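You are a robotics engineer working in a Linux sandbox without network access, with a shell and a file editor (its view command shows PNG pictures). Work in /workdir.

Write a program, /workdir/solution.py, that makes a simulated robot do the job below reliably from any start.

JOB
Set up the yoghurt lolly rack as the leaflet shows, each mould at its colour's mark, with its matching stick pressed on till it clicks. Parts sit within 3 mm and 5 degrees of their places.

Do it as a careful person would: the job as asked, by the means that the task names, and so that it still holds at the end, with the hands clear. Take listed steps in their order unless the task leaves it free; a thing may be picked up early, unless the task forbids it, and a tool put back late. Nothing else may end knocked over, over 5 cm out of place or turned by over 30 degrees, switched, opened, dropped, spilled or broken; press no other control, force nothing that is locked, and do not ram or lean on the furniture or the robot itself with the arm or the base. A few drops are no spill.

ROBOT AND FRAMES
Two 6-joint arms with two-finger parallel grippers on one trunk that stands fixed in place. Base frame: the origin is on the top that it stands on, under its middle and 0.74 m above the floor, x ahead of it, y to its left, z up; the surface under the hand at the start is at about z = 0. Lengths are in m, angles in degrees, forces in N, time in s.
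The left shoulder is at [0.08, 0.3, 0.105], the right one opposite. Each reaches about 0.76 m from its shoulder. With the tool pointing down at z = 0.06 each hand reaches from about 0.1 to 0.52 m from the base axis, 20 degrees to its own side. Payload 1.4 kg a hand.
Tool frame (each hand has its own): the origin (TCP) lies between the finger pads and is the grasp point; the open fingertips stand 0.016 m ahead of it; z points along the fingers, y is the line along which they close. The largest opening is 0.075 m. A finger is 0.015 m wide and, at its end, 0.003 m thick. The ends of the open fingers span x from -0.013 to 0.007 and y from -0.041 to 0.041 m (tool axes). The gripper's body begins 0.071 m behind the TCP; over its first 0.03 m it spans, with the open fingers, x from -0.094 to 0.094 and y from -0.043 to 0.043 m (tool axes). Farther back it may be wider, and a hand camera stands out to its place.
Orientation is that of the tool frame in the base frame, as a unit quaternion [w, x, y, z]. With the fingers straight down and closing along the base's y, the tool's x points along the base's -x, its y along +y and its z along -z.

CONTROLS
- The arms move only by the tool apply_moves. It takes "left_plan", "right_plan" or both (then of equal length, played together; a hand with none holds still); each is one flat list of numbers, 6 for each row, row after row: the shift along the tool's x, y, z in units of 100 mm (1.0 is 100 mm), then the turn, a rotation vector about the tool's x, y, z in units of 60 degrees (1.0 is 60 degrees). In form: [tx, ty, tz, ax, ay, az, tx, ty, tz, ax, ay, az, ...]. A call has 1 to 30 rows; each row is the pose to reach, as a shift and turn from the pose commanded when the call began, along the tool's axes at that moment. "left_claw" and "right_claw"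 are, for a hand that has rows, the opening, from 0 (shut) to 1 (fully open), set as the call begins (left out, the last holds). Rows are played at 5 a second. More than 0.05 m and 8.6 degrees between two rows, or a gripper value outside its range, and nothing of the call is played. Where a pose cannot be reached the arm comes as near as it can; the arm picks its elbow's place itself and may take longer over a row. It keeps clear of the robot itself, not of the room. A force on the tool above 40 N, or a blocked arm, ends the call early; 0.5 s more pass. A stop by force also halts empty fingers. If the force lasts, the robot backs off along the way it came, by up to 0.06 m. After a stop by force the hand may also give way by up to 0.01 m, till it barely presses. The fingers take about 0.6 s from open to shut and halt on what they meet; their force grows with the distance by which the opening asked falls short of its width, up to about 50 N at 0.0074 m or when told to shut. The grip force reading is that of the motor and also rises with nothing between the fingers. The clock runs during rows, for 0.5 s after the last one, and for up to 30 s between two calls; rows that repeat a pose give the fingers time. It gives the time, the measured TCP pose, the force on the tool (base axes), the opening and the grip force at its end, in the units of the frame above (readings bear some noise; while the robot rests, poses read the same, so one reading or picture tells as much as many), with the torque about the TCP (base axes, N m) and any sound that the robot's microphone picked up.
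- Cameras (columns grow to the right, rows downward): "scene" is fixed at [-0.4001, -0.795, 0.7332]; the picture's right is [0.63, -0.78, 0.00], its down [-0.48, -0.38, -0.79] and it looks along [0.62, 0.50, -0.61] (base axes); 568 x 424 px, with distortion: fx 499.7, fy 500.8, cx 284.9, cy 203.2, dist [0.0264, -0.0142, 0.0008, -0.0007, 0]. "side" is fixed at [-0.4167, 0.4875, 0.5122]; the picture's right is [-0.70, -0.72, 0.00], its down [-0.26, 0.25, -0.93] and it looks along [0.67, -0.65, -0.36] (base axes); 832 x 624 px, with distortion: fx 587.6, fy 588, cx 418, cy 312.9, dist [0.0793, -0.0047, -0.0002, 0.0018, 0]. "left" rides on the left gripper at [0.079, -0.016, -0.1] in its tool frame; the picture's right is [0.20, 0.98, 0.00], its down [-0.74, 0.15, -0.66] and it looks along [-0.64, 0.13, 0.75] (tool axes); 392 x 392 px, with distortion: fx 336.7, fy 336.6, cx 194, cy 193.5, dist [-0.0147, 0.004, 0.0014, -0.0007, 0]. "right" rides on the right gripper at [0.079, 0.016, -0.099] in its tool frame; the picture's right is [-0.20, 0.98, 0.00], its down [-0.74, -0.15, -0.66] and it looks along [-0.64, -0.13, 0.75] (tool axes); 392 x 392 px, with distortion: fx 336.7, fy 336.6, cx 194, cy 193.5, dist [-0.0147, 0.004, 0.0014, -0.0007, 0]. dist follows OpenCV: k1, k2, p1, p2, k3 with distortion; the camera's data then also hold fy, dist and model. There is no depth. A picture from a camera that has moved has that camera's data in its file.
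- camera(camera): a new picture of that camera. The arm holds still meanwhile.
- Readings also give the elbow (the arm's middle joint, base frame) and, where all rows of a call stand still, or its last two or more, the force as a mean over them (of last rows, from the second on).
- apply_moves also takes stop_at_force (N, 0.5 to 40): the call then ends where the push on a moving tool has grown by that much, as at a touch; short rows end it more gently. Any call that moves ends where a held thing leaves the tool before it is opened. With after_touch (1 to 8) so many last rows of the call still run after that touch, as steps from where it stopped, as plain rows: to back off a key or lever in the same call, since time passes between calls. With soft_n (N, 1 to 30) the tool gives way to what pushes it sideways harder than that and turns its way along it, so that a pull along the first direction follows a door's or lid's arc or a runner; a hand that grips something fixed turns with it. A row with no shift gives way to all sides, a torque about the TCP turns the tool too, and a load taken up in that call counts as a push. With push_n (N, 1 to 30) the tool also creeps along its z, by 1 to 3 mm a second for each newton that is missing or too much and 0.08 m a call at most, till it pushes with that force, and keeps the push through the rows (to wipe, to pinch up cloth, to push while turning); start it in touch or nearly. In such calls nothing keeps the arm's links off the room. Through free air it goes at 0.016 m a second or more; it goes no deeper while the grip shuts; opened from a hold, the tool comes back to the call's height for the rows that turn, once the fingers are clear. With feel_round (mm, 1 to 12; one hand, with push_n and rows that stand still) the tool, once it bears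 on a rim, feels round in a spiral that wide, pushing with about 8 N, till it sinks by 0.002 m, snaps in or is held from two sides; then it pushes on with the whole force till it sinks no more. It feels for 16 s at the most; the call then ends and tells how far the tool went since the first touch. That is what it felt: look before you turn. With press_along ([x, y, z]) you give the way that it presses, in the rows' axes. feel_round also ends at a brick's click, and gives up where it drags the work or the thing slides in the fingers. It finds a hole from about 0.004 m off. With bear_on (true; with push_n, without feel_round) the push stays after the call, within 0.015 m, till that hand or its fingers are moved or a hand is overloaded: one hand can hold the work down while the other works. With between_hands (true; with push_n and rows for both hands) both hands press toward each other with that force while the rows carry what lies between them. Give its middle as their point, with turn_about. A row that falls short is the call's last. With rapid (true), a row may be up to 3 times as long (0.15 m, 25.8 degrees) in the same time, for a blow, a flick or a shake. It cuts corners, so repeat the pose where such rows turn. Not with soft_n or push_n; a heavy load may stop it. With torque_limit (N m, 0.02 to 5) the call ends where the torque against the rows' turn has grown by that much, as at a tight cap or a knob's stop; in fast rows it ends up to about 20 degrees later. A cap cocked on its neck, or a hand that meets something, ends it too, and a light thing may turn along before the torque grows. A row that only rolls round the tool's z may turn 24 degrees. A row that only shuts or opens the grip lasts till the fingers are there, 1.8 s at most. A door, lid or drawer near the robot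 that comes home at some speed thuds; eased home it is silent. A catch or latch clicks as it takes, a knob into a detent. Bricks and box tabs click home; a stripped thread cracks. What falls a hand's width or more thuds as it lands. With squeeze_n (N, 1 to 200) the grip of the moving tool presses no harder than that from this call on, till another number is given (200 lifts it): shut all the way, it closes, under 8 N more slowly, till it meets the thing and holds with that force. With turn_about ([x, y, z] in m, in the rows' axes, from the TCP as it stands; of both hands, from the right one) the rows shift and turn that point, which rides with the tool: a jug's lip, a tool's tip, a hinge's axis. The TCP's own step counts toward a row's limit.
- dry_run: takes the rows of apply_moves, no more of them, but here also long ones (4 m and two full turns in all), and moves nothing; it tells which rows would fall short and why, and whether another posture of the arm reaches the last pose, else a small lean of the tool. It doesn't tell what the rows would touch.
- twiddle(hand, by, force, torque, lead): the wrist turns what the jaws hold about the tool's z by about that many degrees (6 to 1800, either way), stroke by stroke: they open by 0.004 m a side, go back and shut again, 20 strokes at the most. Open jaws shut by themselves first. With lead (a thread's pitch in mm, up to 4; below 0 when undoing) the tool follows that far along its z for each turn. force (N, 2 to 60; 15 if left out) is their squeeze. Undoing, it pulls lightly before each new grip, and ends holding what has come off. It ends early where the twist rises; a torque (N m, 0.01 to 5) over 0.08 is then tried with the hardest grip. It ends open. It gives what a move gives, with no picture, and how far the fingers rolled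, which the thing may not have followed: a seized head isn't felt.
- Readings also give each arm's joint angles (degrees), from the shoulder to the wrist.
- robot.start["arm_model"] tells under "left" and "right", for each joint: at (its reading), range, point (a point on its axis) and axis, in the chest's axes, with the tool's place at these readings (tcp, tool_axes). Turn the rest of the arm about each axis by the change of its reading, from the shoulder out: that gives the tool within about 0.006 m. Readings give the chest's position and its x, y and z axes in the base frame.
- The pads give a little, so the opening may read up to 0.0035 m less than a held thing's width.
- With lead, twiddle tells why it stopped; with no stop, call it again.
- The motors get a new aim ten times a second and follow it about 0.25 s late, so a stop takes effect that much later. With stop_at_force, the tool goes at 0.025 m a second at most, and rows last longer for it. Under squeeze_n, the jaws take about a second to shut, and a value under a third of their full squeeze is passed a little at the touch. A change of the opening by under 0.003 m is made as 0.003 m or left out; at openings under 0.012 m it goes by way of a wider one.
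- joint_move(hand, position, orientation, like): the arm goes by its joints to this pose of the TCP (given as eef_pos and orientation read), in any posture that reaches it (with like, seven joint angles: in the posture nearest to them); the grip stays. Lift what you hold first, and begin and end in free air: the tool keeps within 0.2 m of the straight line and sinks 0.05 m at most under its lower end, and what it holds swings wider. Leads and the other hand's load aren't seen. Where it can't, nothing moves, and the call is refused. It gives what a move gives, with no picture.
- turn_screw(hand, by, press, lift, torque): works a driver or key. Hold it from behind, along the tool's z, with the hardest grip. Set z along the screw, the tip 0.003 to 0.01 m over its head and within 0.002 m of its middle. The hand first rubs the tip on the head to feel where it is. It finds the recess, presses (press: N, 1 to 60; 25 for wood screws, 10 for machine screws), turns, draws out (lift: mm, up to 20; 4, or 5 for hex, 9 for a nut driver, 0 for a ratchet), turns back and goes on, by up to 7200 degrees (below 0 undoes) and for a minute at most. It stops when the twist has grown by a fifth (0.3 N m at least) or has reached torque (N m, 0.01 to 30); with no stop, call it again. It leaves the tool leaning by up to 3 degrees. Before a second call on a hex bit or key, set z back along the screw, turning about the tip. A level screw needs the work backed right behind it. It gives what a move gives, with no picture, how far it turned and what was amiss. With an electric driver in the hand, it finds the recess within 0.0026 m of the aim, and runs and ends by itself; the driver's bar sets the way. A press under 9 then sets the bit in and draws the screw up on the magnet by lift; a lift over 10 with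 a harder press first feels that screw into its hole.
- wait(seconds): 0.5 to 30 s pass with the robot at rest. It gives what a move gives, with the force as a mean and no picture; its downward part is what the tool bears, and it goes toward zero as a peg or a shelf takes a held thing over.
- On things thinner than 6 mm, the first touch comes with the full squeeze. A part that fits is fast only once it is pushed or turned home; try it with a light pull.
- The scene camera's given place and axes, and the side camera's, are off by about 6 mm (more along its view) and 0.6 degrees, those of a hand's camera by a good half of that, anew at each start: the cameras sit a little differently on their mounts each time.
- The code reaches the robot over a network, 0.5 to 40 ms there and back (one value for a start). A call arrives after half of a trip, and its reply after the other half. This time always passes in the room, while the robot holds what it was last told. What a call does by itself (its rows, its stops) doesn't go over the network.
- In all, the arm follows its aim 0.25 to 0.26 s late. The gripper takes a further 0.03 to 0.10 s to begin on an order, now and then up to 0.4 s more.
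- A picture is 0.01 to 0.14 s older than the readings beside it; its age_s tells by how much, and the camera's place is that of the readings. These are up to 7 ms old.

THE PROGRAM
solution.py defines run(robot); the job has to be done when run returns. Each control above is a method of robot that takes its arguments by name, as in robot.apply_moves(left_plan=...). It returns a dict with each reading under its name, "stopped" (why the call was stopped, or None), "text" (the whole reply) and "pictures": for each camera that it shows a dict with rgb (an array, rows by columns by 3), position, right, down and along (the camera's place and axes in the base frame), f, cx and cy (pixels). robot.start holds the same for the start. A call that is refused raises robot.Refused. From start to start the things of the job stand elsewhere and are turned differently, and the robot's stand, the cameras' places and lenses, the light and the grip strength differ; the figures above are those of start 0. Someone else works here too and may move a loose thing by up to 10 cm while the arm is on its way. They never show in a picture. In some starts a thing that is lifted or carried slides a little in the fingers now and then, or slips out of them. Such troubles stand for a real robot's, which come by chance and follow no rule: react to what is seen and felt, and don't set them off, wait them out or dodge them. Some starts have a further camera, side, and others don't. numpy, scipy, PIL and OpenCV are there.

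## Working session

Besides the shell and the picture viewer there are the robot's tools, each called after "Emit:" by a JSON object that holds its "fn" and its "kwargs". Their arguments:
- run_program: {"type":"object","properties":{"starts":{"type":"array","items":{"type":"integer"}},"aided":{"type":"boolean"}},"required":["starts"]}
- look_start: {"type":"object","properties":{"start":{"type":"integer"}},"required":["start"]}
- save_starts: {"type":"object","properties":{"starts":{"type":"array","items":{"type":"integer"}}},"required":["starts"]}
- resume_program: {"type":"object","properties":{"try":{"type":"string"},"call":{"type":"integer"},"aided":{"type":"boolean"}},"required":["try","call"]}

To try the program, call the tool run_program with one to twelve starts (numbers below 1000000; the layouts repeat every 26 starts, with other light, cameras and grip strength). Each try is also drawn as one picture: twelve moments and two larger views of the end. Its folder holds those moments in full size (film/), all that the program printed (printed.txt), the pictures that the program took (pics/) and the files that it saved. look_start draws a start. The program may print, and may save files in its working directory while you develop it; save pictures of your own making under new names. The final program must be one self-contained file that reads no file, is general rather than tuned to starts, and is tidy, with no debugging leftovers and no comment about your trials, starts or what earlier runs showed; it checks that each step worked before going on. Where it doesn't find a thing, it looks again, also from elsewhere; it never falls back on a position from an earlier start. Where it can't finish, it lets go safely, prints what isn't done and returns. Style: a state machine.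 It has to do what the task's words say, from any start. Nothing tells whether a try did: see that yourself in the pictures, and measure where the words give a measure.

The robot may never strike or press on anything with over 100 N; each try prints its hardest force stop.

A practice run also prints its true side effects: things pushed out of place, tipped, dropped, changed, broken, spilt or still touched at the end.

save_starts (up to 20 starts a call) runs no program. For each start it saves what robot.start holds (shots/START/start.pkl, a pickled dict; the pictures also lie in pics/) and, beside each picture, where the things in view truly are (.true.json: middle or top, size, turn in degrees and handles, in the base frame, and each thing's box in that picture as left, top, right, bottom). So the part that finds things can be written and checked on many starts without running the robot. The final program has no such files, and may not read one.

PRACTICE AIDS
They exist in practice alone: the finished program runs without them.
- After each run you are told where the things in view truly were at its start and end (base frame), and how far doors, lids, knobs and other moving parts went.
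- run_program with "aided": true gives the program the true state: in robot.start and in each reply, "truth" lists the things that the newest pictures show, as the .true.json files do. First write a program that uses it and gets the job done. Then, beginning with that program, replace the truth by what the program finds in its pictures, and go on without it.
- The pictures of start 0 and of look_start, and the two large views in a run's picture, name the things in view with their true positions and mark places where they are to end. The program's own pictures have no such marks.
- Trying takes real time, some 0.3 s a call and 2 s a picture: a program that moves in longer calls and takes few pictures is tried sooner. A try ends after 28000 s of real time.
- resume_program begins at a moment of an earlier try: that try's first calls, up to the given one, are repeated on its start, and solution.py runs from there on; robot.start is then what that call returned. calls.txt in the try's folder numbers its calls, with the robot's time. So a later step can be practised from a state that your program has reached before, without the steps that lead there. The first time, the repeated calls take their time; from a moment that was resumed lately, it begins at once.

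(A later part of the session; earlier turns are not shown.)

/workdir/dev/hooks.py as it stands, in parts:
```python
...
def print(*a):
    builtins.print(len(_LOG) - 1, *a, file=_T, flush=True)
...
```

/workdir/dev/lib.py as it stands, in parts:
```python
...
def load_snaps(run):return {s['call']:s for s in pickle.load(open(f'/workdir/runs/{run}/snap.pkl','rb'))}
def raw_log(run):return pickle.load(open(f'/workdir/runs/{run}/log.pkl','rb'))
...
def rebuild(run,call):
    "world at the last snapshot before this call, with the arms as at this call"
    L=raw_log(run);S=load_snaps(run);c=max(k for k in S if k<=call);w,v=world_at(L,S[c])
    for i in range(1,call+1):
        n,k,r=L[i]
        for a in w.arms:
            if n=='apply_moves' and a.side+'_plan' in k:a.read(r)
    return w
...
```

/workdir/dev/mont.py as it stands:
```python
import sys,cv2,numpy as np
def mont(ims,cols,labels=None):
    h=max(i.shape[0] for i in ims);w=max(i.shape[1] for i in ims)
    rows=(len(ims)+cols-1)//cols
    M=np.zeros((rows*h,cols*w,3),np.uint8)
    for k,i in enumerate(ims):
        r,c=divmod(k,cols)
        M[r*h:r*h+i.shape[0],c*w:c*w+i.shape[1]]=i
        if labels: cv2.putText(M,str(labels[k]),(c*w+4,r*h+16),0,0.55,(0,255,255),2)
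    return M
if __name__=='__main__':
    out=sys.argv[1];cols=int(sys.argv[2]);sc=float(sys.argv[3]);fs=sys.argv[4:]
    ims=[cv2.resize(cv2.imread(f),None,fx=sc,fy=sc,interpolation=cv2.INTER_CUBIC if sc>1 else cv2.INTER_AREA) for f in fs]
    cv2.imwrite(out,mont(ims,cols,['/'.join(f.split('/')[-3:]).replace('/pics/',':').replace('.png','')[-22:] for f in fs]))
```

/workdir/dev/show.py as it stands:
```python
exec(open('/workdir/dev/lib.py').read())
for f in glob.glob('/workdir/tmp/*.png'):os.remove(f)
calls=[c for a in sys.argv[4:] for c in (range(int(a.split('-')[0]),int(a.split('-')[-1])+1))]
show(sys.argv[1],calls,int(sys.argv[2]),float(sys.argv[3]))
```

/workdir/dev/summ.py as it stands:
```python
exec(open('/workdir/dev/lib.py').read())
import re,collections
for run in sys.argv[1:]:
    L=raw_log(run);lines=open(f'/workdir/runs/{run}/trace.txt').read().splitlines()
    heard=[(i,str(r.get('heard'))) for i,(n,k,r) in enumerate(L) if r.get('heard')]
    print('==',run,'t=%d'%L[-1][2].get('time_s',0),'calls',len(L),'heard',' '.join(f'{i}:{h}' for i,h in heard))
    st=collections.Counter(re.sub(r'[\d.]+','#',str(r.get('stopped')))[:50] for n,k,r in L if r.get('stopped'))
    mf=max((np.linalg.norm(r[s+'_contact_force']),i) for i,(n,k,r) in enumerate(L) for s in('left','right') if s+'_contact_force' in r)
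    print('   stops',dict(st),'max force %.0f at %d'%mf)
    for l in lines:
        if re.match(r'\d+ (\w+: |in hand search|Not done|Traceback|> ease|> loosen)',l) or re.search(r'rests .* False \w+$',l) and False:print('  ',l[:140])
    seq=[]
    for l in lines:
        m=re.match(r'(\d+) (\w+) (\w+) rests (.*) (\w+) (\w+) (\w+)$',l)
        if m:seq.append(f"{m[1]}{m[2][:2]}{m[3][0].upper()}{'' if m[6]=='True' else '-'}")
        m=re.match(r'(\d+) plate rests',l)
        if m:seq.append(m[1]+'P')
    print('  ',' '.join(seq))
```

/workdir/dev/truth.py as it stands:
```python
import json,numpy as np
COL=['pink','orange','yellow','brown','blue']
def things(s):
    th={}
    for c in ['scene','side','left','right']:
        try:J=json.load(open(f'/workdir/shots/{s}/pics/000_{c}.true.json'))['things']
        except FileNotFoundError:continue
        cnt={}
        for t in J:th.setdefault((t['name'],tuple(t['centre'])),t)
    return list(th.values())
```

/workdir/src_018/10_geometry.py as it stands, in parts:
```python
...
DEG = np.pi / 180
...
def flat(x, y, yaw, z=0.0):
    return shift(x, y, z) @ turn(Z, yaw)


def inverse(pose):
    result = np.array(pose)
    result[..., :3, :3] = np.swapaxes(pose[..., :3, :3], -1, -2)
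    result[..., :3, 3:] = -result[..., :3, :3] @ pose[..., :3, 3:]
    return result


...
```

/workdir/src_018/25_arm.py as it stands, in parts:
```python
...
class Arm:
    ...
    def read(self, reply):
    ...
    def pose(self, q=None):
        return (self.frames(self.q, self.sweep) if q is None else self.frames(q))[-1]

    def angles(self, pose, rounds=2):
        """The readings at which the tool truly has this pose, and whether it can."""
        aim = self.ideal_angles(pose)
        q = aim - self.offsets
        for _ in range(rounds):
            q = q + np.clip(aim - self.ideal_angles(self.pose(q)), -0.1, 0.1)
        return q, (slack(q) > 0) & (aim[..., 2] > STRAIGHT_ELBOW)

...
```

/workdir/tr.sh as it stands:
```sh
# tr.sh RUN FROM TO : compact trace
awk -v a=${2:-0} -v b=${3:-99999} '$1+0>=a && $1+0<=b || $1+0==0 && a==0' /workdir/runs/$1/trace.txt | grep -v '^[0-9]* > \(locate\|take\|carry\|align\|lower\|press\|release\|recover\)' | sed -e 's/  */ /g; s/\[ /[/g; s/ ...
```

```bash
cd /workdir && cat dev/calls.py; cat feas.sh; cat dev/h1.py; cat dev/h3.py | head -40
```

```text
exec(open('/workdir/dev/lib.py').read())
L=raw_log(sys.argv[1]);a,b=map(int,sys.argv[2:4])
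for i in range(a,b+1):
    n,k,r=L[i]
    if n=='camera':
        if len(sys.argv)>4:print(i,'cam',[(t['name'][6:],t['centre'],t['yaw'],t['tilt']) for t in r.get('truth',[]) if sys.argv[4] in t['name'] and (len(sys.argv)<6 or np.linalg.norm(np.array(t['centre'])[:2]-np.array(eval(sys.argv[5])))<.05)])
        continue
    s='left' if 'left_plan' in k else 'right'
    print(i,s[0],len(k[s+'_plan'])//6,{x:(round(y,2) if np.isscalar(y) else '') for x,y in k.items() if 'plan' not in x},np.round(np.array(r[s+'_eef_pos'])*1000,1),'F',np.array(r[s+'_contact_force']),'gap',round(r[s+'_finger_gap']*1000,1),(r['stopped'] or '')[:17],r.get('heard') or '')
cd /workdir; (python dev/feas.py $(seq 0 2 25) > tmp/f0.txt 2>&1 &  python dev/feas.py $(seq 1 2 25) > tmp/f1.txt 2>&1; wait); cat tmp/f0.txt tmp/f1.txt | sort -n
exec(open('/workdir/dev/feas.py').read().split("if __name__")[0])
def ready(s,sign=1):
    w=true_world(s,sign)
    for th in [w.plate]+w.moulds:w.put(th,goals_of(w,th)[0],LEVEL);th.fitted=True
    return w
def desc(g):return (g['pose'][:3,3]*1000).round(),g['pose'][:3,2].round(1),'x',g['pose'][:3,0].round(1),round(g['width']*1000)
if __name__=='__main__':
    w=ready(8);th=min(w.sticks,key=lambda t:t.pose[1,3]);G=goals_of(w,th);print(th.pose[:3,3],G[0][:3,3])
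    P=Planner(w,th);F=np.min([P.placings(g) for g in G],0);print('finals',(F+P.fees).min(1),np.isfinite(F).sum(1))
    cost,arm,g,to=P.plan(G);pose=th.pose@g['pose']
    for k in range(3):
        print(cost,arm.side,desc(g),to is None or to[:3,3])
        w.take(th,arm,g,inverse(g['pose']));arm.q=arm.angles(pose)[0];arm.gap=g['width']
        cost,taker,g,to=Planner(w,th).plan(G)
        if not np.isfinite(cost):print('none');break
        w.let_go(th,to)
        if taker is arm:break
        arm=taker;pose=to@g['pose']
exec(open('/workdir/dev/h1.py').read().split('\nif __name__')[0])
w=ready(11);rng=np.random.default_rng(0)
for th in w.sticks:
    if th.pose[0,3]<.65:continue
    print(th.pose[:3,3]);P=Planner(w,th)
    for op in (8,14,24,34):
        res=[]
        for it in range(60):
            ang=rng.normal(size=(2,len(P.grasps)))*rng.choice([18,28])*DEG;sk=turn(X,ang[0])@turn(Z,ang[1])
            c=P.costs(th.pose,.012,op*MM,P.fees,sk)[1]
            res+=[(np.hypot(*ang[:,i])/DEG,c[i],i,ang[:,i]/DEG) for i in np.flatnonzero(np.isfinite(c))]
        res.sort(key=lambda r:r[0]/6+r[1]);print(' opening',op,len(res))
        for r in res[:3]:print('    skew %.0f cost %.1f'%r[:2],r[3].round(),desc(P.grasps[r[2]])[::4],'tool z',(th.pose@P.grasps['pose'][r[2]]@turn(X,r[3][0]*DEG))[:3,2].round(2))
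```

```bash
cd /workdir && python dev/summ.py 018_start10 018_start12 | cut -c1-200; sh tr.sh 018_start10 48 180 | grep -v "first look"
```

```text
== 018_start10 t=1374 calls 988 heard 554:snap 574:thud 644:snap 820:snap 877:thud 922:snap 975:snap
   stops {'stopped in row # (right hand): the force on the to': 11, 'stopped in row # (left hand): the force on the too': 5, 'stopped in row # (right hand): the held thing left': 1, 'stopped in row # 
   60 > ease plate r None
   70 > ease plate r None
   80 > ease plate r None
   91 > ease plate r None
   102 > ease plate r None
   102 ease: the plate does not go onto its posts
   126 > ease plate r None
   136 > ease plate r None
   147 > ease plate r None
   174 take: the hand met something on its way to the pink mould
   227 > ease pink mould l None
   272 > ease orange mould l None
   283 > ease orange mould l None
   294 > ease orange mould l None
   305 > ease orange mould l None
   316 > ease orange mould l None
   490 > ease blue mould r None
   574 carry: the right arm was stopped: stopped in row 5 (right hand): the held thing left the tool; the commanded pose is now the measured on
   682 align: row 1 steps farther than a row can; nothing moved
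   691 align: row 1 steps farther than a row can; nothing moved
   699 align: row 1 steps farther than a row can; nothing moved
   707 align: row 1 steps farther than a row can; nothing moved
   715 align: row 1 steps farther than a row can; nothing moved
   809 > loosen brown stick r 1101.3
   877 carry: the left arm was stopped: stopped in row 3 (left hand): the held thing left the tool; the commanded pose is now the measured one
   888 reach: the blue stick is not where it was
   163P 243piM 323orM- 361orM 395yeM 427brM 460blM- 506blM 560piS 648yeS 798brS- 826brS 861blS- 928orS 981blS
== 018_start12 t=1096 calls 731 heard 373:thud 461:snap 533:snap 569:snap 608:snap 719:snap
   stops {'stopped in row # (right hand): the force on the to': 2, 'stopped in row # (left hand): the held thing left ': 1} max force 10 at 608
   187 align: the brown mould did not go in
   341 reach: the orange stick is not where it was
   373 carry: the left arm was stopped: stopped in row 8 (left hand): the held thing left the tool; the commanded pose is now the measured one
   393 take: the hand met something on its way to the orange stick
   625 take: the hand met something on its way to the orange stick
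   639 take: the hand met something on its way to the orange stick
   654 take: the hand met something on its way to the orange stick
   668 take: the hand met something on its way to the orange stick
   61P 99piM 135orM 168yeM 208brM- 240brM- 274brM- 305blM 336brM 467brS 500blS- 539blS 575piS 614yeS 725orS
60 plate down [0.1 2.9 -0.6 -1.2 0 9.5]
60 > ease plate r
70 plate down [-0.1 -0.6 0.9 -0.2 -0.4 14.8]
70 > ease plate r
80 plate down [0.2 2.9 -0.9 -0.9 0.2 9.7]
80 > ease plate r
91 plate down [0.6 2.9 -0.5 -0.2 0.3 9.4]
91 > ease plate r
102 plate down [-0.2 2.6 -0.3 -0.5 -0.7 10.]
102 > ease plate r
102 ease: the plate does not go onto its posts
106 plan 1.5 right [-1 0 11.] [0.2 0 -1.] 58 skew 0 [0.18 -0.19 0.05]
126 plate down [0.5 2.8 -0.4 0.4 -0.3 9.9]
126 > ease plate r
136 plate down [0 -0.2 0.6 0.9 -0.3 16.]
136 > ease plate r
147 plate down [0 3 -0.7 0.5 0 9.9]
147 > ease plate r
158 plate down [-0.3 0.5 0.1 0.4 -1.5 2.]
163 plate rests [0.6 0.1 -0.1 0.7 0 1.5] False True False
163 plan 4.5 right [0 8 21.] [0 -0.9 -0.4] 40 skew 0 True
163 > reach pinkM r
174 take: the hand met something on its way to the pinkM
177 plan 5.6 right [0 8 23.] [0 -0.9 -0.5] 40 skew 0 True
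177 > reach pinkM r 231.8
```

```bash
cd /workdir && python dev/calls.py 018_start10 44 72 plate | cut -c1-200; python dev/show.py 018_start10 4 1.2 40-61; python - <<'E'
exec(open('/workdir/dev/lib.py').read())
L=raw_log('018_start10')
for i in (60,70,80,91,102,126,136,147,158,163):
    T={t['name']:t for t in L[i][2].get('truth',[])}
    p,b=T.get('slotted plate'),T.get('rack base')
    if p and b:
        print(i,p['centre'],p['yaw'],p['tilt'],b['centre'],b['yaw'],(inverse(flat(*b['centre'][:2],b['yaw']*DEG))@flat(*p['centre'][:2],p['yaw']*DEG))[:2,3]*1000)
E
```

```text
44 r 8 {} [ 275.9 -170.4  115. ] F [ 0.9  0.6 -0.1] gap 57.8  
45 cam [('d plate', [0.277, -0.186, 0.108], -90.0, 1), ('rest', [0.329, -0.052, 0.007], -89.0, 0)]
46 r 6 {} [ 196.4 -165.3  132.9] F [ 0.1  0.1 -1.6] gap 57.8  
47 cam [('d plate', [0.202, -0.185, 0.126], -90.0, 1), ('rest', [0.329, -0.052, 0.007], -89.0, 0)]
48 r 4 {} [ 192.  -168.4   83.2] F [ 0.2 -0.2 -0.7] gap 57.8  
49 cam [('d plate', [0.197, -0.188, 0.076], -90.0, 1), ('rest', [0.329, -0.052, 0.007], -89.0, 0)]
50 r 2 {} [ 192.2 -166.8   82.3] F [ 0.8 -1.5 -2.6] gap 57.8  
51 r 2 {} [ 193.2 -166.3   83.8] F [ 0.   0.3 -1.6] gap 57.8  
52 r 2 {} [ 193.5 -167.3   83.5] F [-0.8 -0.4 -1.6] gap 57.8  
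53 cam [('d plate', [0.198, -0.187, 0.076], -90.0, 1), ('rest', [0.329, -0.052, 0.007], -89.0, 0)]
54 r 2 {} [ 193.6 -166.9   84. ] F [ 0.   0.1 -2.5] gap 57.8  
55 r 2 {} [ 193.1 -166.9   83.7] F [ 1.1  0.9 -1.2] gap 57.8  
56 r 2 {'stop_at_force': 10} [ 193.4 -166.7   81. ] F [-0.5 -0.5 -1. ] gap 57.8  
57 r 3 {'stop_at_force': 10} [ 193.7 -166.1   75.9] F [ 1.   0.  -0.4] gap 57.8  
58 r 2 {'stop_at_force': 10} [ 192.2 -165.7   73.1] F [ 0.2 -0.2 -1.4] gap 57.8  
59 r 5 {'stop_at_force': 10} [ 192.8 -166.    69.4] F [ 0.  -1.6  1.1] gap 57.8 stopped in row 3  
60 cam [('d plate', [0.198, -0.186, 0.062], -91.0, 3), ('rest', [0.329, -0.052, 0.007], -89.0, 0)]
61 r 2 {} [ 192.  -165.8   74.7] F [ 0.6  0.  -1.9] gap 57.8  
62 cam [('d plate', [0.198, -0.186, 0.067], -91.0, 3), ('rest', [0.329, -0.052, 0.007], -89.0, 0)]
63 r 3 {} [ 192.3 -164.9   83.3] F [ 1.1  0.1 -1.2] gap 57.8  
64 r 2 {} [ 193.3 -166.3   83.1] F [ 0.3  0.3 -1.4] gap 57.8  
65 r 2 {} [ 192.  -167.4   83.8] F [ 0.6  0.6 -1.7] gap 57.8  
66 r 2 {} [ 192.5 -166.7   83.7] F [ 0.5  0.7 -1.5] gap 57.8  
67 r 3 {'stop_at_force': 10} [ 192.2 -166.9   80.7] F [-0.1  0.  -0.8] gap 57.8  
68 r 3 {'stop_at_force': 10} [ 193.3 -166.8   75.6] F [ 1.   0.8 -1.4] gap 57.8  
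69 r 2 {'stop_at_force': 10} [ 192.  -166.3   74.1] F [-0.6  0.2 -1.6] gap 57.8 stopped in row 2  
70 cam [('d plate', [0.198, -0.186, 0.068], -90.0, 2), ('rest', [0.329, -0.052, 0.007], -89.0, 0)]
71 r 2 {} [ 192.3 -165.6   80.3] F [-0.5  0.2 -1.8] gap 57.8  
72 cam [('d plate', [0.199, -0.186, 0.074], -90.0, 2), ('rest', [0.329, -0.052, 0.007], -89.0, 0)]
60 [0.198, -0.186, 0.062] -91.0 3 [0.196, -0.186, 0.033] -90.0 [0. 2.]
70 [0.198, -0.186, 0.068] -90.0 2 [0.196, -0.186, 0.033] -90.0 [0. 2.]
80 [0.198, -0.186, 0.062] -91.0 3 [0.196, -0.186, 0.033] -90.0 [0. 2.]
91 [0.198, -0.187, 0.062] -91.0 3 [0.196, -0.186, 0.033] -90.0 [1. 2.]
102 [0.198, -0.186, 0.062] -91.0 3 [0.196, -0.186, 0.033] -90.0 [0. 2.]
126 [0.198, -0.187, 0.062] -91.0 3 [0.196, -0.186, 0.033] -90.0 [1. 2.]
136 [0.198, -0.187, 0.068] -90.0 1 [0.196, -0.186, 0.033] -90.0 [1. 2.]
147 [0.198, -0.187, 0.062] -91.0 3 [0.196, -0.186, 0.033] -90.0 [1. 2.]
158 [0.196, -0.187, 0.054] -90.0 1 [0.196, -0.186, 0.033] -90.0 [1. 0.]
163 [0.196, -0.187, 0.054] -90.0 0 [0.196, -0.186, 0.033] -90.0 [1. 0.]
```

View /workdir/tmp/a.png

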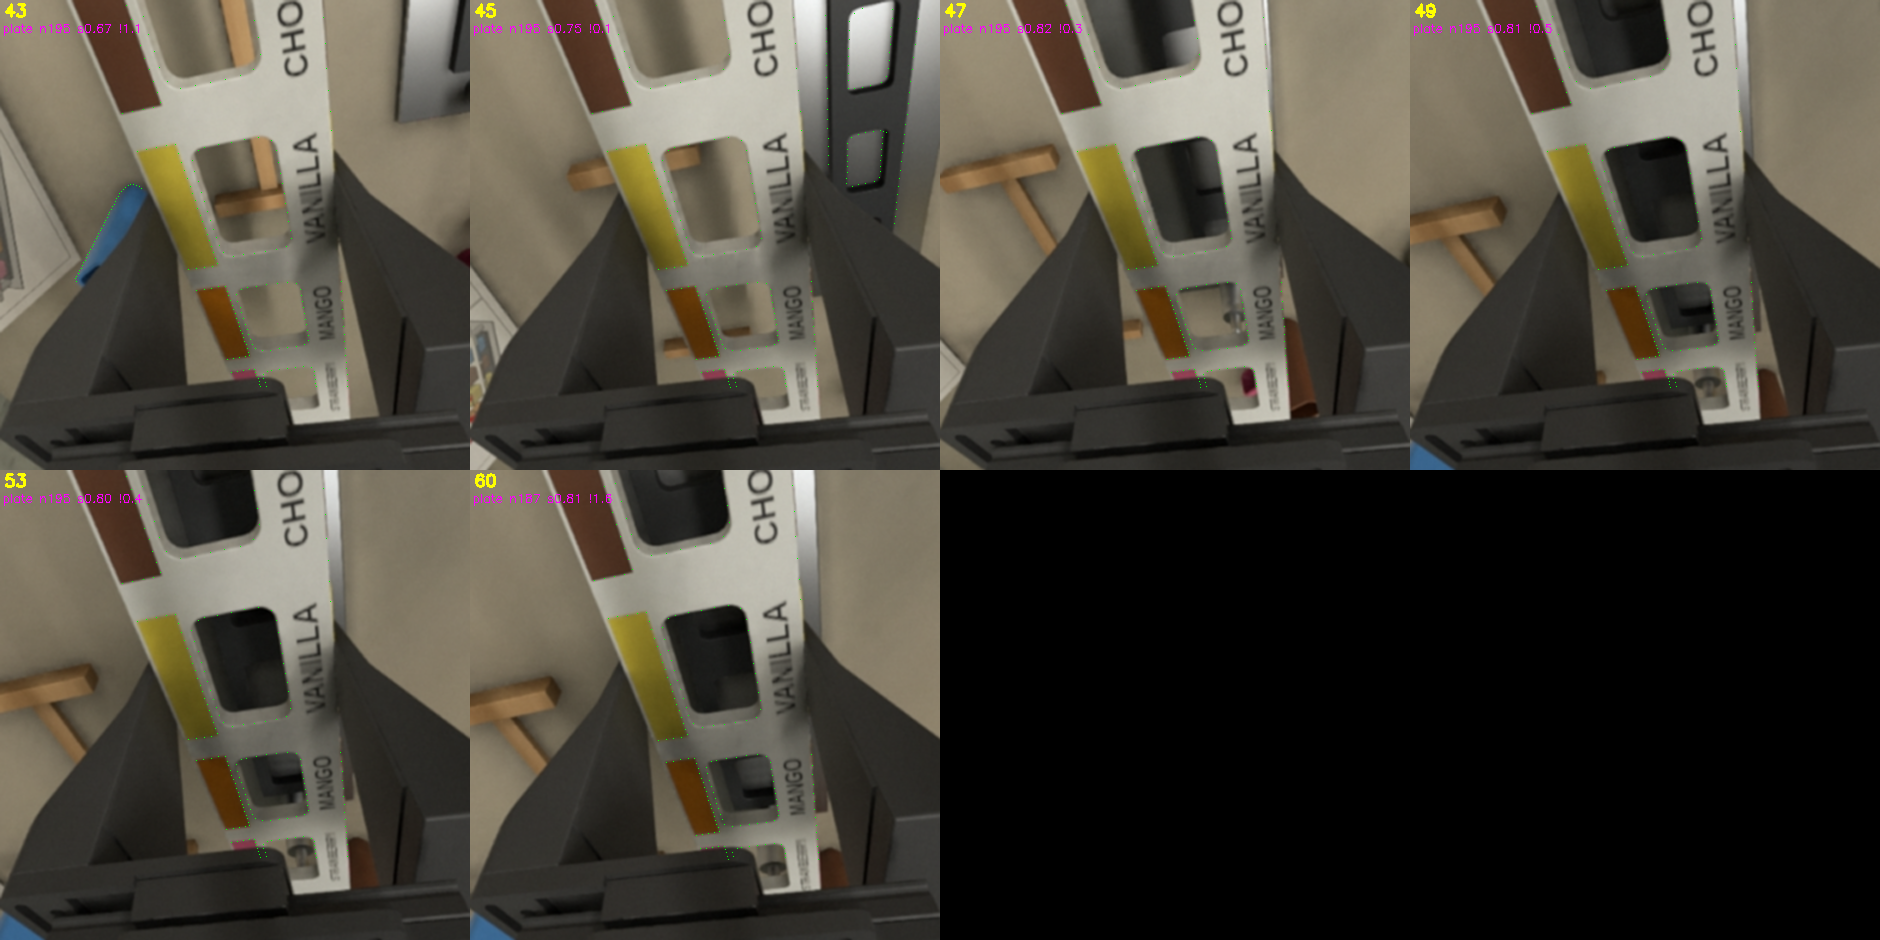

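```bash
cd /workdir && sh tr.sh 018_start10 243 362 | grep -v "^[0-9]* > "; python dev/calls.py 018_start10 255 284 mould '(0.196,-0.07)' | cut -c1-150
```

```text
243 pinkM rests [0.4 0.6 0.1 -0.2 -0.5 -0.6] False True False
243 plan 0.7 left [-2 0 83.] [0.3 0 -1.] 27 skew 0 [0.18 -0.13 0.01]
252 orangeM taken [-0.5 0.1 -0.3 1.6 0.4 0.] gap 26.2 True
255 first look [-1.1 0.1 0 -0.4 0.1 0.4] (np.int64(146), np.float64(0.99))
255 plan 0.6 left [-1 0 83.] [0.3 0 -0.9] 27 skew 0 [0.18 -0.12 0.01]
272 orangeM down [0.1 -0.4 0.2 -1.8 -0.1 8.6]
283 orangeM down [2.3 -1 -0.2 1.5 1 9.4]
294 orangeM down [-2.1 -0.4 -0.1 -0.2 -1.8 9.5]
305 orangeM down [0.2 2.2 0 -2.1 -0.3 9.4]
316 orangeM down [0 -3.2 0.1 1.7 0.9 7.6]
323 orangeM rests [0 0 0 0 0 0.] False False True
327 found orangeM [0.184 -0.14 0.05] up 0.82 moved 47
327 plan 1.9 left [-2 0 83.] [0.3 0 -1.] 27 skew 0 [0.18 -0.13 0.01]
336 orangeM taken [0.2 0.3 -0.2 1 -1.2 1.2] gap 26.5 True
339 first look [0.5 -2.3 0.2 -1.3 0.1 2.3] (np.int64(127), np.float64(0.72))
339 plan 0.5 left [-3 0 86.] [0.3 0 -1.] 27 skew 0 [0.18 -0.12 0.01]
356 orangeM down [0.3 -2.1 -0.4 3.5 0.9 2.3]
361 orangeM rests [-0.8 -0.7 -2.4 -2.5 -1 3.3] False True False
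361 plan 0.7 right [0 0 83.] [0 0 -1.] 48 skew 0 [0.18 -0.19 0.01]
255 cam [('mould', [0.195, -0.059, 0.049], -90.0, 0)]
256 r 6 {} [ 232.9 -380.7  259. ] F [ 0.2  0.3 -1. ] gap 54.5  
257 l 20 {} [ 201.1 -118.3  197.6] F [ 0.6 -0.5 -0.8] gap 26.2  
258 cam [('mould', [0.195, -0.059, 0.049], -90.0, 0)]
259 l 4 {} [ 201.7 -119.2  151.3] F [-1.6  2.7 -2. ] gap 26.2  
260 cam [('mould', [0.195, -0.059, 0.049], -90.0, 0)]
261 l 3 {} [ 199.7 -118.9  150.8] F [ 0.9 -2.8  0.6] gap 26.2  
262 l 7 {'stop_at_force': 10} [ 203.2 -144.7  117. ] F [-1.  -7.7  6.6] gap 25.9  
263 cam [('mould', [0.195, -0.057, 0.049], -90.0, 0)]
264 l 5 {} [ 202.1 -141.2  113.7] F [-1.  -8.9  9.6] gap 25.9  
265 l 4 {} [ 201.  -136.8  112.6] F [ -1.  -12.4  10.5] gap 26.2  
266 l 4 {} [196.  -79.2 101.4] F [ 1.5 -2.8  3.9] gap 22.7  
267 l 7 {} [190.8 -92.1 101.3] F [0.3 2.6 3.1] gap 22.7  
268 l 9 {'stop_at_force': 10} [ 198.  -121.2  101.9] F [-0.6  2.8 -1.2] gap 22.7  
269 l 2 {'stop_at_force': 10} [ 198.8 -119.1  101.8] F [-1.5  0.6 -0.7] gap 22.7  
270 l 2 {'stop_at_force': 10} [ 198.  -119.1  100.6] F [-0.8  2.  -0.6] gap 22.7  
271 l 4 {'stop_at_force': 10} [ 198.3 -117.4   99.6] F [0.5 0.8 0.3] gap 22.7 stopped in row 4  
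272 cam [('mould', [0.195, -0.058, 0.049], -90.0, 0)]
273 l 2 {} [ 200.1 -118.7  106.3] F [ 0.2  1.6 -1.3] gap 22.7  
274 cam [('mould', [0.195, -0.058, 0.049], -90.0, 0)]
275 l 2 {} [ 198.4 -118.9  107.1] F [-1.2  1.8 -1.7] gap 22.7  
276 l 2 {} [ 194.8 -119.5  106.6] F [-0.1  0.5 -0.1] gap 22.7  
277 l 2 {} [ 195.7 -120.1  105.9] F [-1.6  2.8 -1.1] gap 22.7  
278 l 2 {} [ 196.1 -119.7  106.6] F [ 1.2 -0.2  1. ] gap 22.7  
279 l 2 {'stop_at_force': 10} [ 196.4 -120.7  105.4] F [-1.8  4.1 -1.3] gap 22.7  
280 l 2 {'stop_at_force': 10} [ 195.3 -119.5  101.2] F [-1.2  2.4 -1.7] gap 22.7  
281 l 2 {'stop_at_force': 10} [ 197.  -120.8   99.2] F [-0.1  0.8  0. ] gap 22.7  
282 l 4 {'stop_at_force': 10} [ 196.3 -119.9   99.9] F [-0.2  0.1  1.2] gap 22.7 stopped in row 4  
283 cam [('mould', [0.195, -0.058, 0.049], -90.0, 0)]
284 l 2 {} [ 197.4 -119.6  105.2] F [-1.1  3.5 -1.2] gap 22.7  
```

```bash
cd /workdir && sh tr.sh 018_start10 655 830 | grep -v "^[0-9]* > \| press "; python dev/calls.py 018_start10 676 692  | cut -c1-150
```

```text
657 brownS taken [0.2 -0.3 0 0.7 0.5 0.5] gap 10.8 True
660 first look [-0.4 -0.9 1.6 -0.9 -0.2 1.4] (np.int64(72), np.float64(0.68))
660 plan 4.5 left [2 0 26.] [-0.6 0 -0.8] 8 skew 0 [0.29 -0.02 0.27]
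671 brownS taken [0.2 0 0 0.6 0.3 -0.4] gap 7.0 True
676 first look [0.1 0.2 -0.1 0.5 -0.1 -0.3] (np.int64(118), np.float64(0.88))
676 plan 1.6 left [0 0 26.] [-0.6 0 -0.8] 8 skew 0 [0.18 -0.25 0.09]
682 align: row 1 steps farther than a row can; nothing moved
686 first look [-0.1 0 0 0 0 -0.] (np.int64(118), np.float64(0.7))
686 plan 3.2 left [0 0 26.] [-0.6 0 -0.8] 8 skew 0 [0.18 -0.25 0.09]
691 align: row 1 steps farther than a row can; nothing moved
695 first look [-0.1 0 0 0.1 0 0.] (np.int64(118), np.float64(0.75))
695 plan 6.5 left [0 0 26.] [-0.6 0 -0.8] 8 skew 0 [0.18 -0.25 0.09]
699 align: row 1 steps farther than a row can; nothing moved
703 first look [-0.1 0 0 0 0 0.] (np.int64(117), np.float64(0.7))
703 plan 11.8 left [0 0 26.] [-0.6 0 -0.8] 8 skew 0 [0.18 -0.25 0.09]
707 align: row 1 steps farther than a row can; nothing moved
711 first look [-0.2 0 0 0.1 -0.1 0.] (np.int64(118), np.float64(0.79))
711 plan 19.0 left [0 0 26.] [-0.6 0 -0.8] 8 skew 0 [0.18 -0.25 0.09]
715 align: row 1 steps farther than a row can; nothing moved
719 first look [0 0 0 0.1 -0.1 0.] (np.int64(118), np.float64(0.75))
719 plan 33.3 right [0 0 -35.] [-0.1 0 1.] 3 skew 0 [0.37 0.09 0.23]
730 brownS taken [-0.1 0.3 0.1 -0.1 0.9 0.9] gap 2.4 True
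735 first look [-0.2 0.8 0.4 -1.4 0.3 1.] (np.int64(86), np.float64(0.94))
735 plan 30.1 left [-2 0 26.] [0.7 0 -0.7] 8 skew 0 [0.26 -0.06 0.27]
746 brownS taken [-0.2 0.2 0 0.4 0.1 -0.6] gap 7.0 True
751 first look [-0.4 0.2 -0.2 2 -0.2 -1.4] (np.int64(114), np.float64(0.7))
751 plan 27.4 left [1 0 26.] [0.7 0 -0.7] 8 skew 0 [0.18 -0.25 0.09]
798 brownS rests [-2.8 -3.2 0.3 7.8 0.3 -0.5] False False False
798 plan 2.7 right [0 -3 38.] [0 0.3 -1.] 21 skew 0 [0.18 -0.25 0.09]
805 followed brownS [2.3 2.1 0.2 -5.3 -0.2 3.8] 0.95 0.95
809 brownS taken [0.6 0.1 0.2 -0.6 -0.7 -0.5] gap 20.3 True
826 brownS rests [-0.8 1.7 -0.9 2.6 -0.1 1.7] True True False
826 plan 16.4 right [0 11 -26.] [0 -1 0.2] 12 skew 0 [0.35 0.2 0.02]
677 r 6 {} [ 179.7 -447.7  254.3] F [-0.7  0.9 -0.2] gap 24.8  
678 l 27 {} [ 198.5 -206.9  220.9] F [-1.  -0.6  0.1] gap 7.0  
680 r 3 {} [ 183.2 -446.   258.3] F [-1.6 -1.3 -1.2] gap 24.8  
681 l 4 {} [ 197.2 -243.5  181.9] F [-0.1  1.3 -0.5] gap 7.0  
683 l 2 {'squeeze_n': 200, 'left_claw': 0.0} [ 197.2 -243.4  181.9] F [ 0.5  0.3 -1.1] gap 7.0  
684 l 2 {} [ 197.2 -243.9  181.7] F [ 0.1 -1.   0.6] gap 7.0  
685 l 6 {} [ 197.6 -187.4  249.3] F [ 0.4 -2.9 -0.4] gap 7.0  
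687 r 3 {} [ 183.2 -445.3  257.6] F [ 0.1 -0.2  0.9] gap 24.8  
688 l 4 {} [ 198.6 -211.   223.4] F [ 0.4  0.9 -0.1] gap 7.0  
690 l 4 {} [ 199.9 -244.8  182.5] F [0.1 1.2 0.6] gap 7.0  
692 l 2 {'squeeze_n': 200, 'left_claw': 0.0} [ 199.9 -244.8  182.6] F [-0.7  1.1 -0.3] gap 7.0  
```

```bash
cd /workdir && python dev/show.py 018_start10 4 1.0 258-274,679-682; python - <<'E'
exec(open('/workdir/dev/lib.py').read())
L=raw_log('018_start10');S=load_snaps('018_start10')
for i in (261,262,264,265,266,267):
    n,k,r=L[i];print(i,np.array(k['left_plan']).reshape(-1,6)[-1].round(3),r['left_joint angles'],r['text'][:150].replace('\n',' '))
for i in (678,681):
    n,k,r=L[i];print(i,r['left_joint angles'],r['text'][:200].replace('\n',' '))
w=rebuild('018_start10',682);a=w.arms[0];print(a.q/DEG, S[682]['q'][0]/DEG);q,ok=a.angles(a.pose(),3);print(q/DEG,ok)
w=rebuild('018_start10',261);a=w.arms[0];print(a.q/DEG);q,ok=a.angles(a.pose(),3);print(q/DEG,ok)
E
```

```text
261 [ 0.006 -0.016  0.009  0.009  0.044 -0.037] [69.9, 38.2, 0.0, 46.7, 80.7, 80.8, -19.0] time_s: 363.0 left_eef_pos: [0.1997, -0.1189, 0.1508] left_orientation: [0.078, 0.7, 0.699, -0.126] left_contact_force: [0.9, -2.8, 0.6] left_ft_torqu
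262 [ 0.121  0.025  0.416  0.002  0.001 -0.004] [70.1, 35.1, 0.0, 60.6, 63.7, 79.3, -18.4] time_s: 366.6 left_eef_pos: [0.2032, -0.1447, 0.117] left_orientation: [0.12, 0.695, 0.691, -0.159] left_contact_force: [-1.0, -7.7, 6.6] left_ft_torq
264 [ 0.269 -0.051 -0.002  0.028  0.048 -0.014] [69.3, 31.3, 0.0, 68.0, 57.9, 77.0, -19.3] time_s: 369.6 left_eef_pos: [0.2021, -0.1412, 0.1137] left_orientation: [0.132, 0.696, 0.682, -0.184] left_contact_force: [-1.0, -8.9, 9.6] left_ft_to
265 [ 0.225 -0.034 -0.032  0.01   0.096 -0.028] [69.4, 31.5, 0.0, 67.6, 59.4, 77.5, -19.1] time_s: 370.9 left_eef_pos: [0.201, -0.1368, 0.1126] left_orientation: [0.122, 0.695, 0.686, -0.176] left_contact_force: [-1.0, -12.4, 10.5] left_ft_t
266 [ 0.182 -0.021 -0.019  0.008  0.072 -0.02 ] [68.8, 31.8, 0.0, 68.3, 72.0, 81.7, -18.8] time_s: 373.1 left_eef_pos: [0.196, -0.0792, 0.1014] left_orientation: [0.031, 0.692, 0.715, -0.095] left_contact_force: [1.5, -2.8, 3.9] left_ft_torq
267 [-0.406  0.015  0.015  0.004 -0.161  0.035] [69.1, 31.9, 0.0, 68.2, 69.6, 79.3, -18.2] time_s: 375.0 left_eef_pos: [0.1908, -0.0921, 0.1013] left_orientation: [0.04, 0.691, 0.712, -0.123] left_contact_force: [0.3, 2.6, 3.1] left_ft_torqu
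678 [72.5, 39.3, 0.0, 35.0, 66.6, 78.8, -15.8] time_s: 923.6 left_eef_pos: [0.1985, -0.2069, 0.2209] left_orientation: [0.25, 0.677, 0.65, -0.239] left_contact_force: [-1.0, -0.6, 0.1] left_ft_torque: [0.01, -0.04, -0.01] left_finger_gap: 0.007 le
681 [73.8, 48.4, 0.0, 28.4, 64.1, 79.4, -15.1] time_s: 926.5 left_eef_pos: [0.1972, -0.2435, 0.1819] left_orientation: [0.247, 0.68, 0.648, -0.239] left_contact_force: [-0.1, 1.3, -0.5] left_ft_torque: [0.03, 0.0, -0.02] left_finger_gap: 0.007 lef
[-73.855  48.632  27.92   64.448  10.614  15.137] [-73.806  48.516  28.16   64.234  10.725  15.047]
[-73.793  48.615  27.954  64.43   10.614  15.137] True
[-69.913  38.253  46.603  80.787   9.275  18.998]
[-69.832  38.253  46.603  80.787   9.275  18.998] True
```

View /workdir/tmp/a.png

```text
read_image /workdir/tmp/a.png failed: ret.returncode=1, ret.stderr=b'convert: the picture is 1568x10192 pixels; each side may be at most 4096\n'
```

```bash
cd /workdir && cat dev/show.py; python dev/show.py 018_start10 4 1.0 258 260 263 272 679 682
```

```text
exec(open('/workdir/dev/lib.py').read())
for f in glob.glob('/workdir/tmp/*.png'):os.remove(f)
calls=[c for a in sys.argv[4:] for c in (range(int(a.split('-')[0]),int(a.split('-')[-1])+1))]
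show(sys.argv[1],calls,int(sys.argv[2]),float(sys.argv[3]))
```

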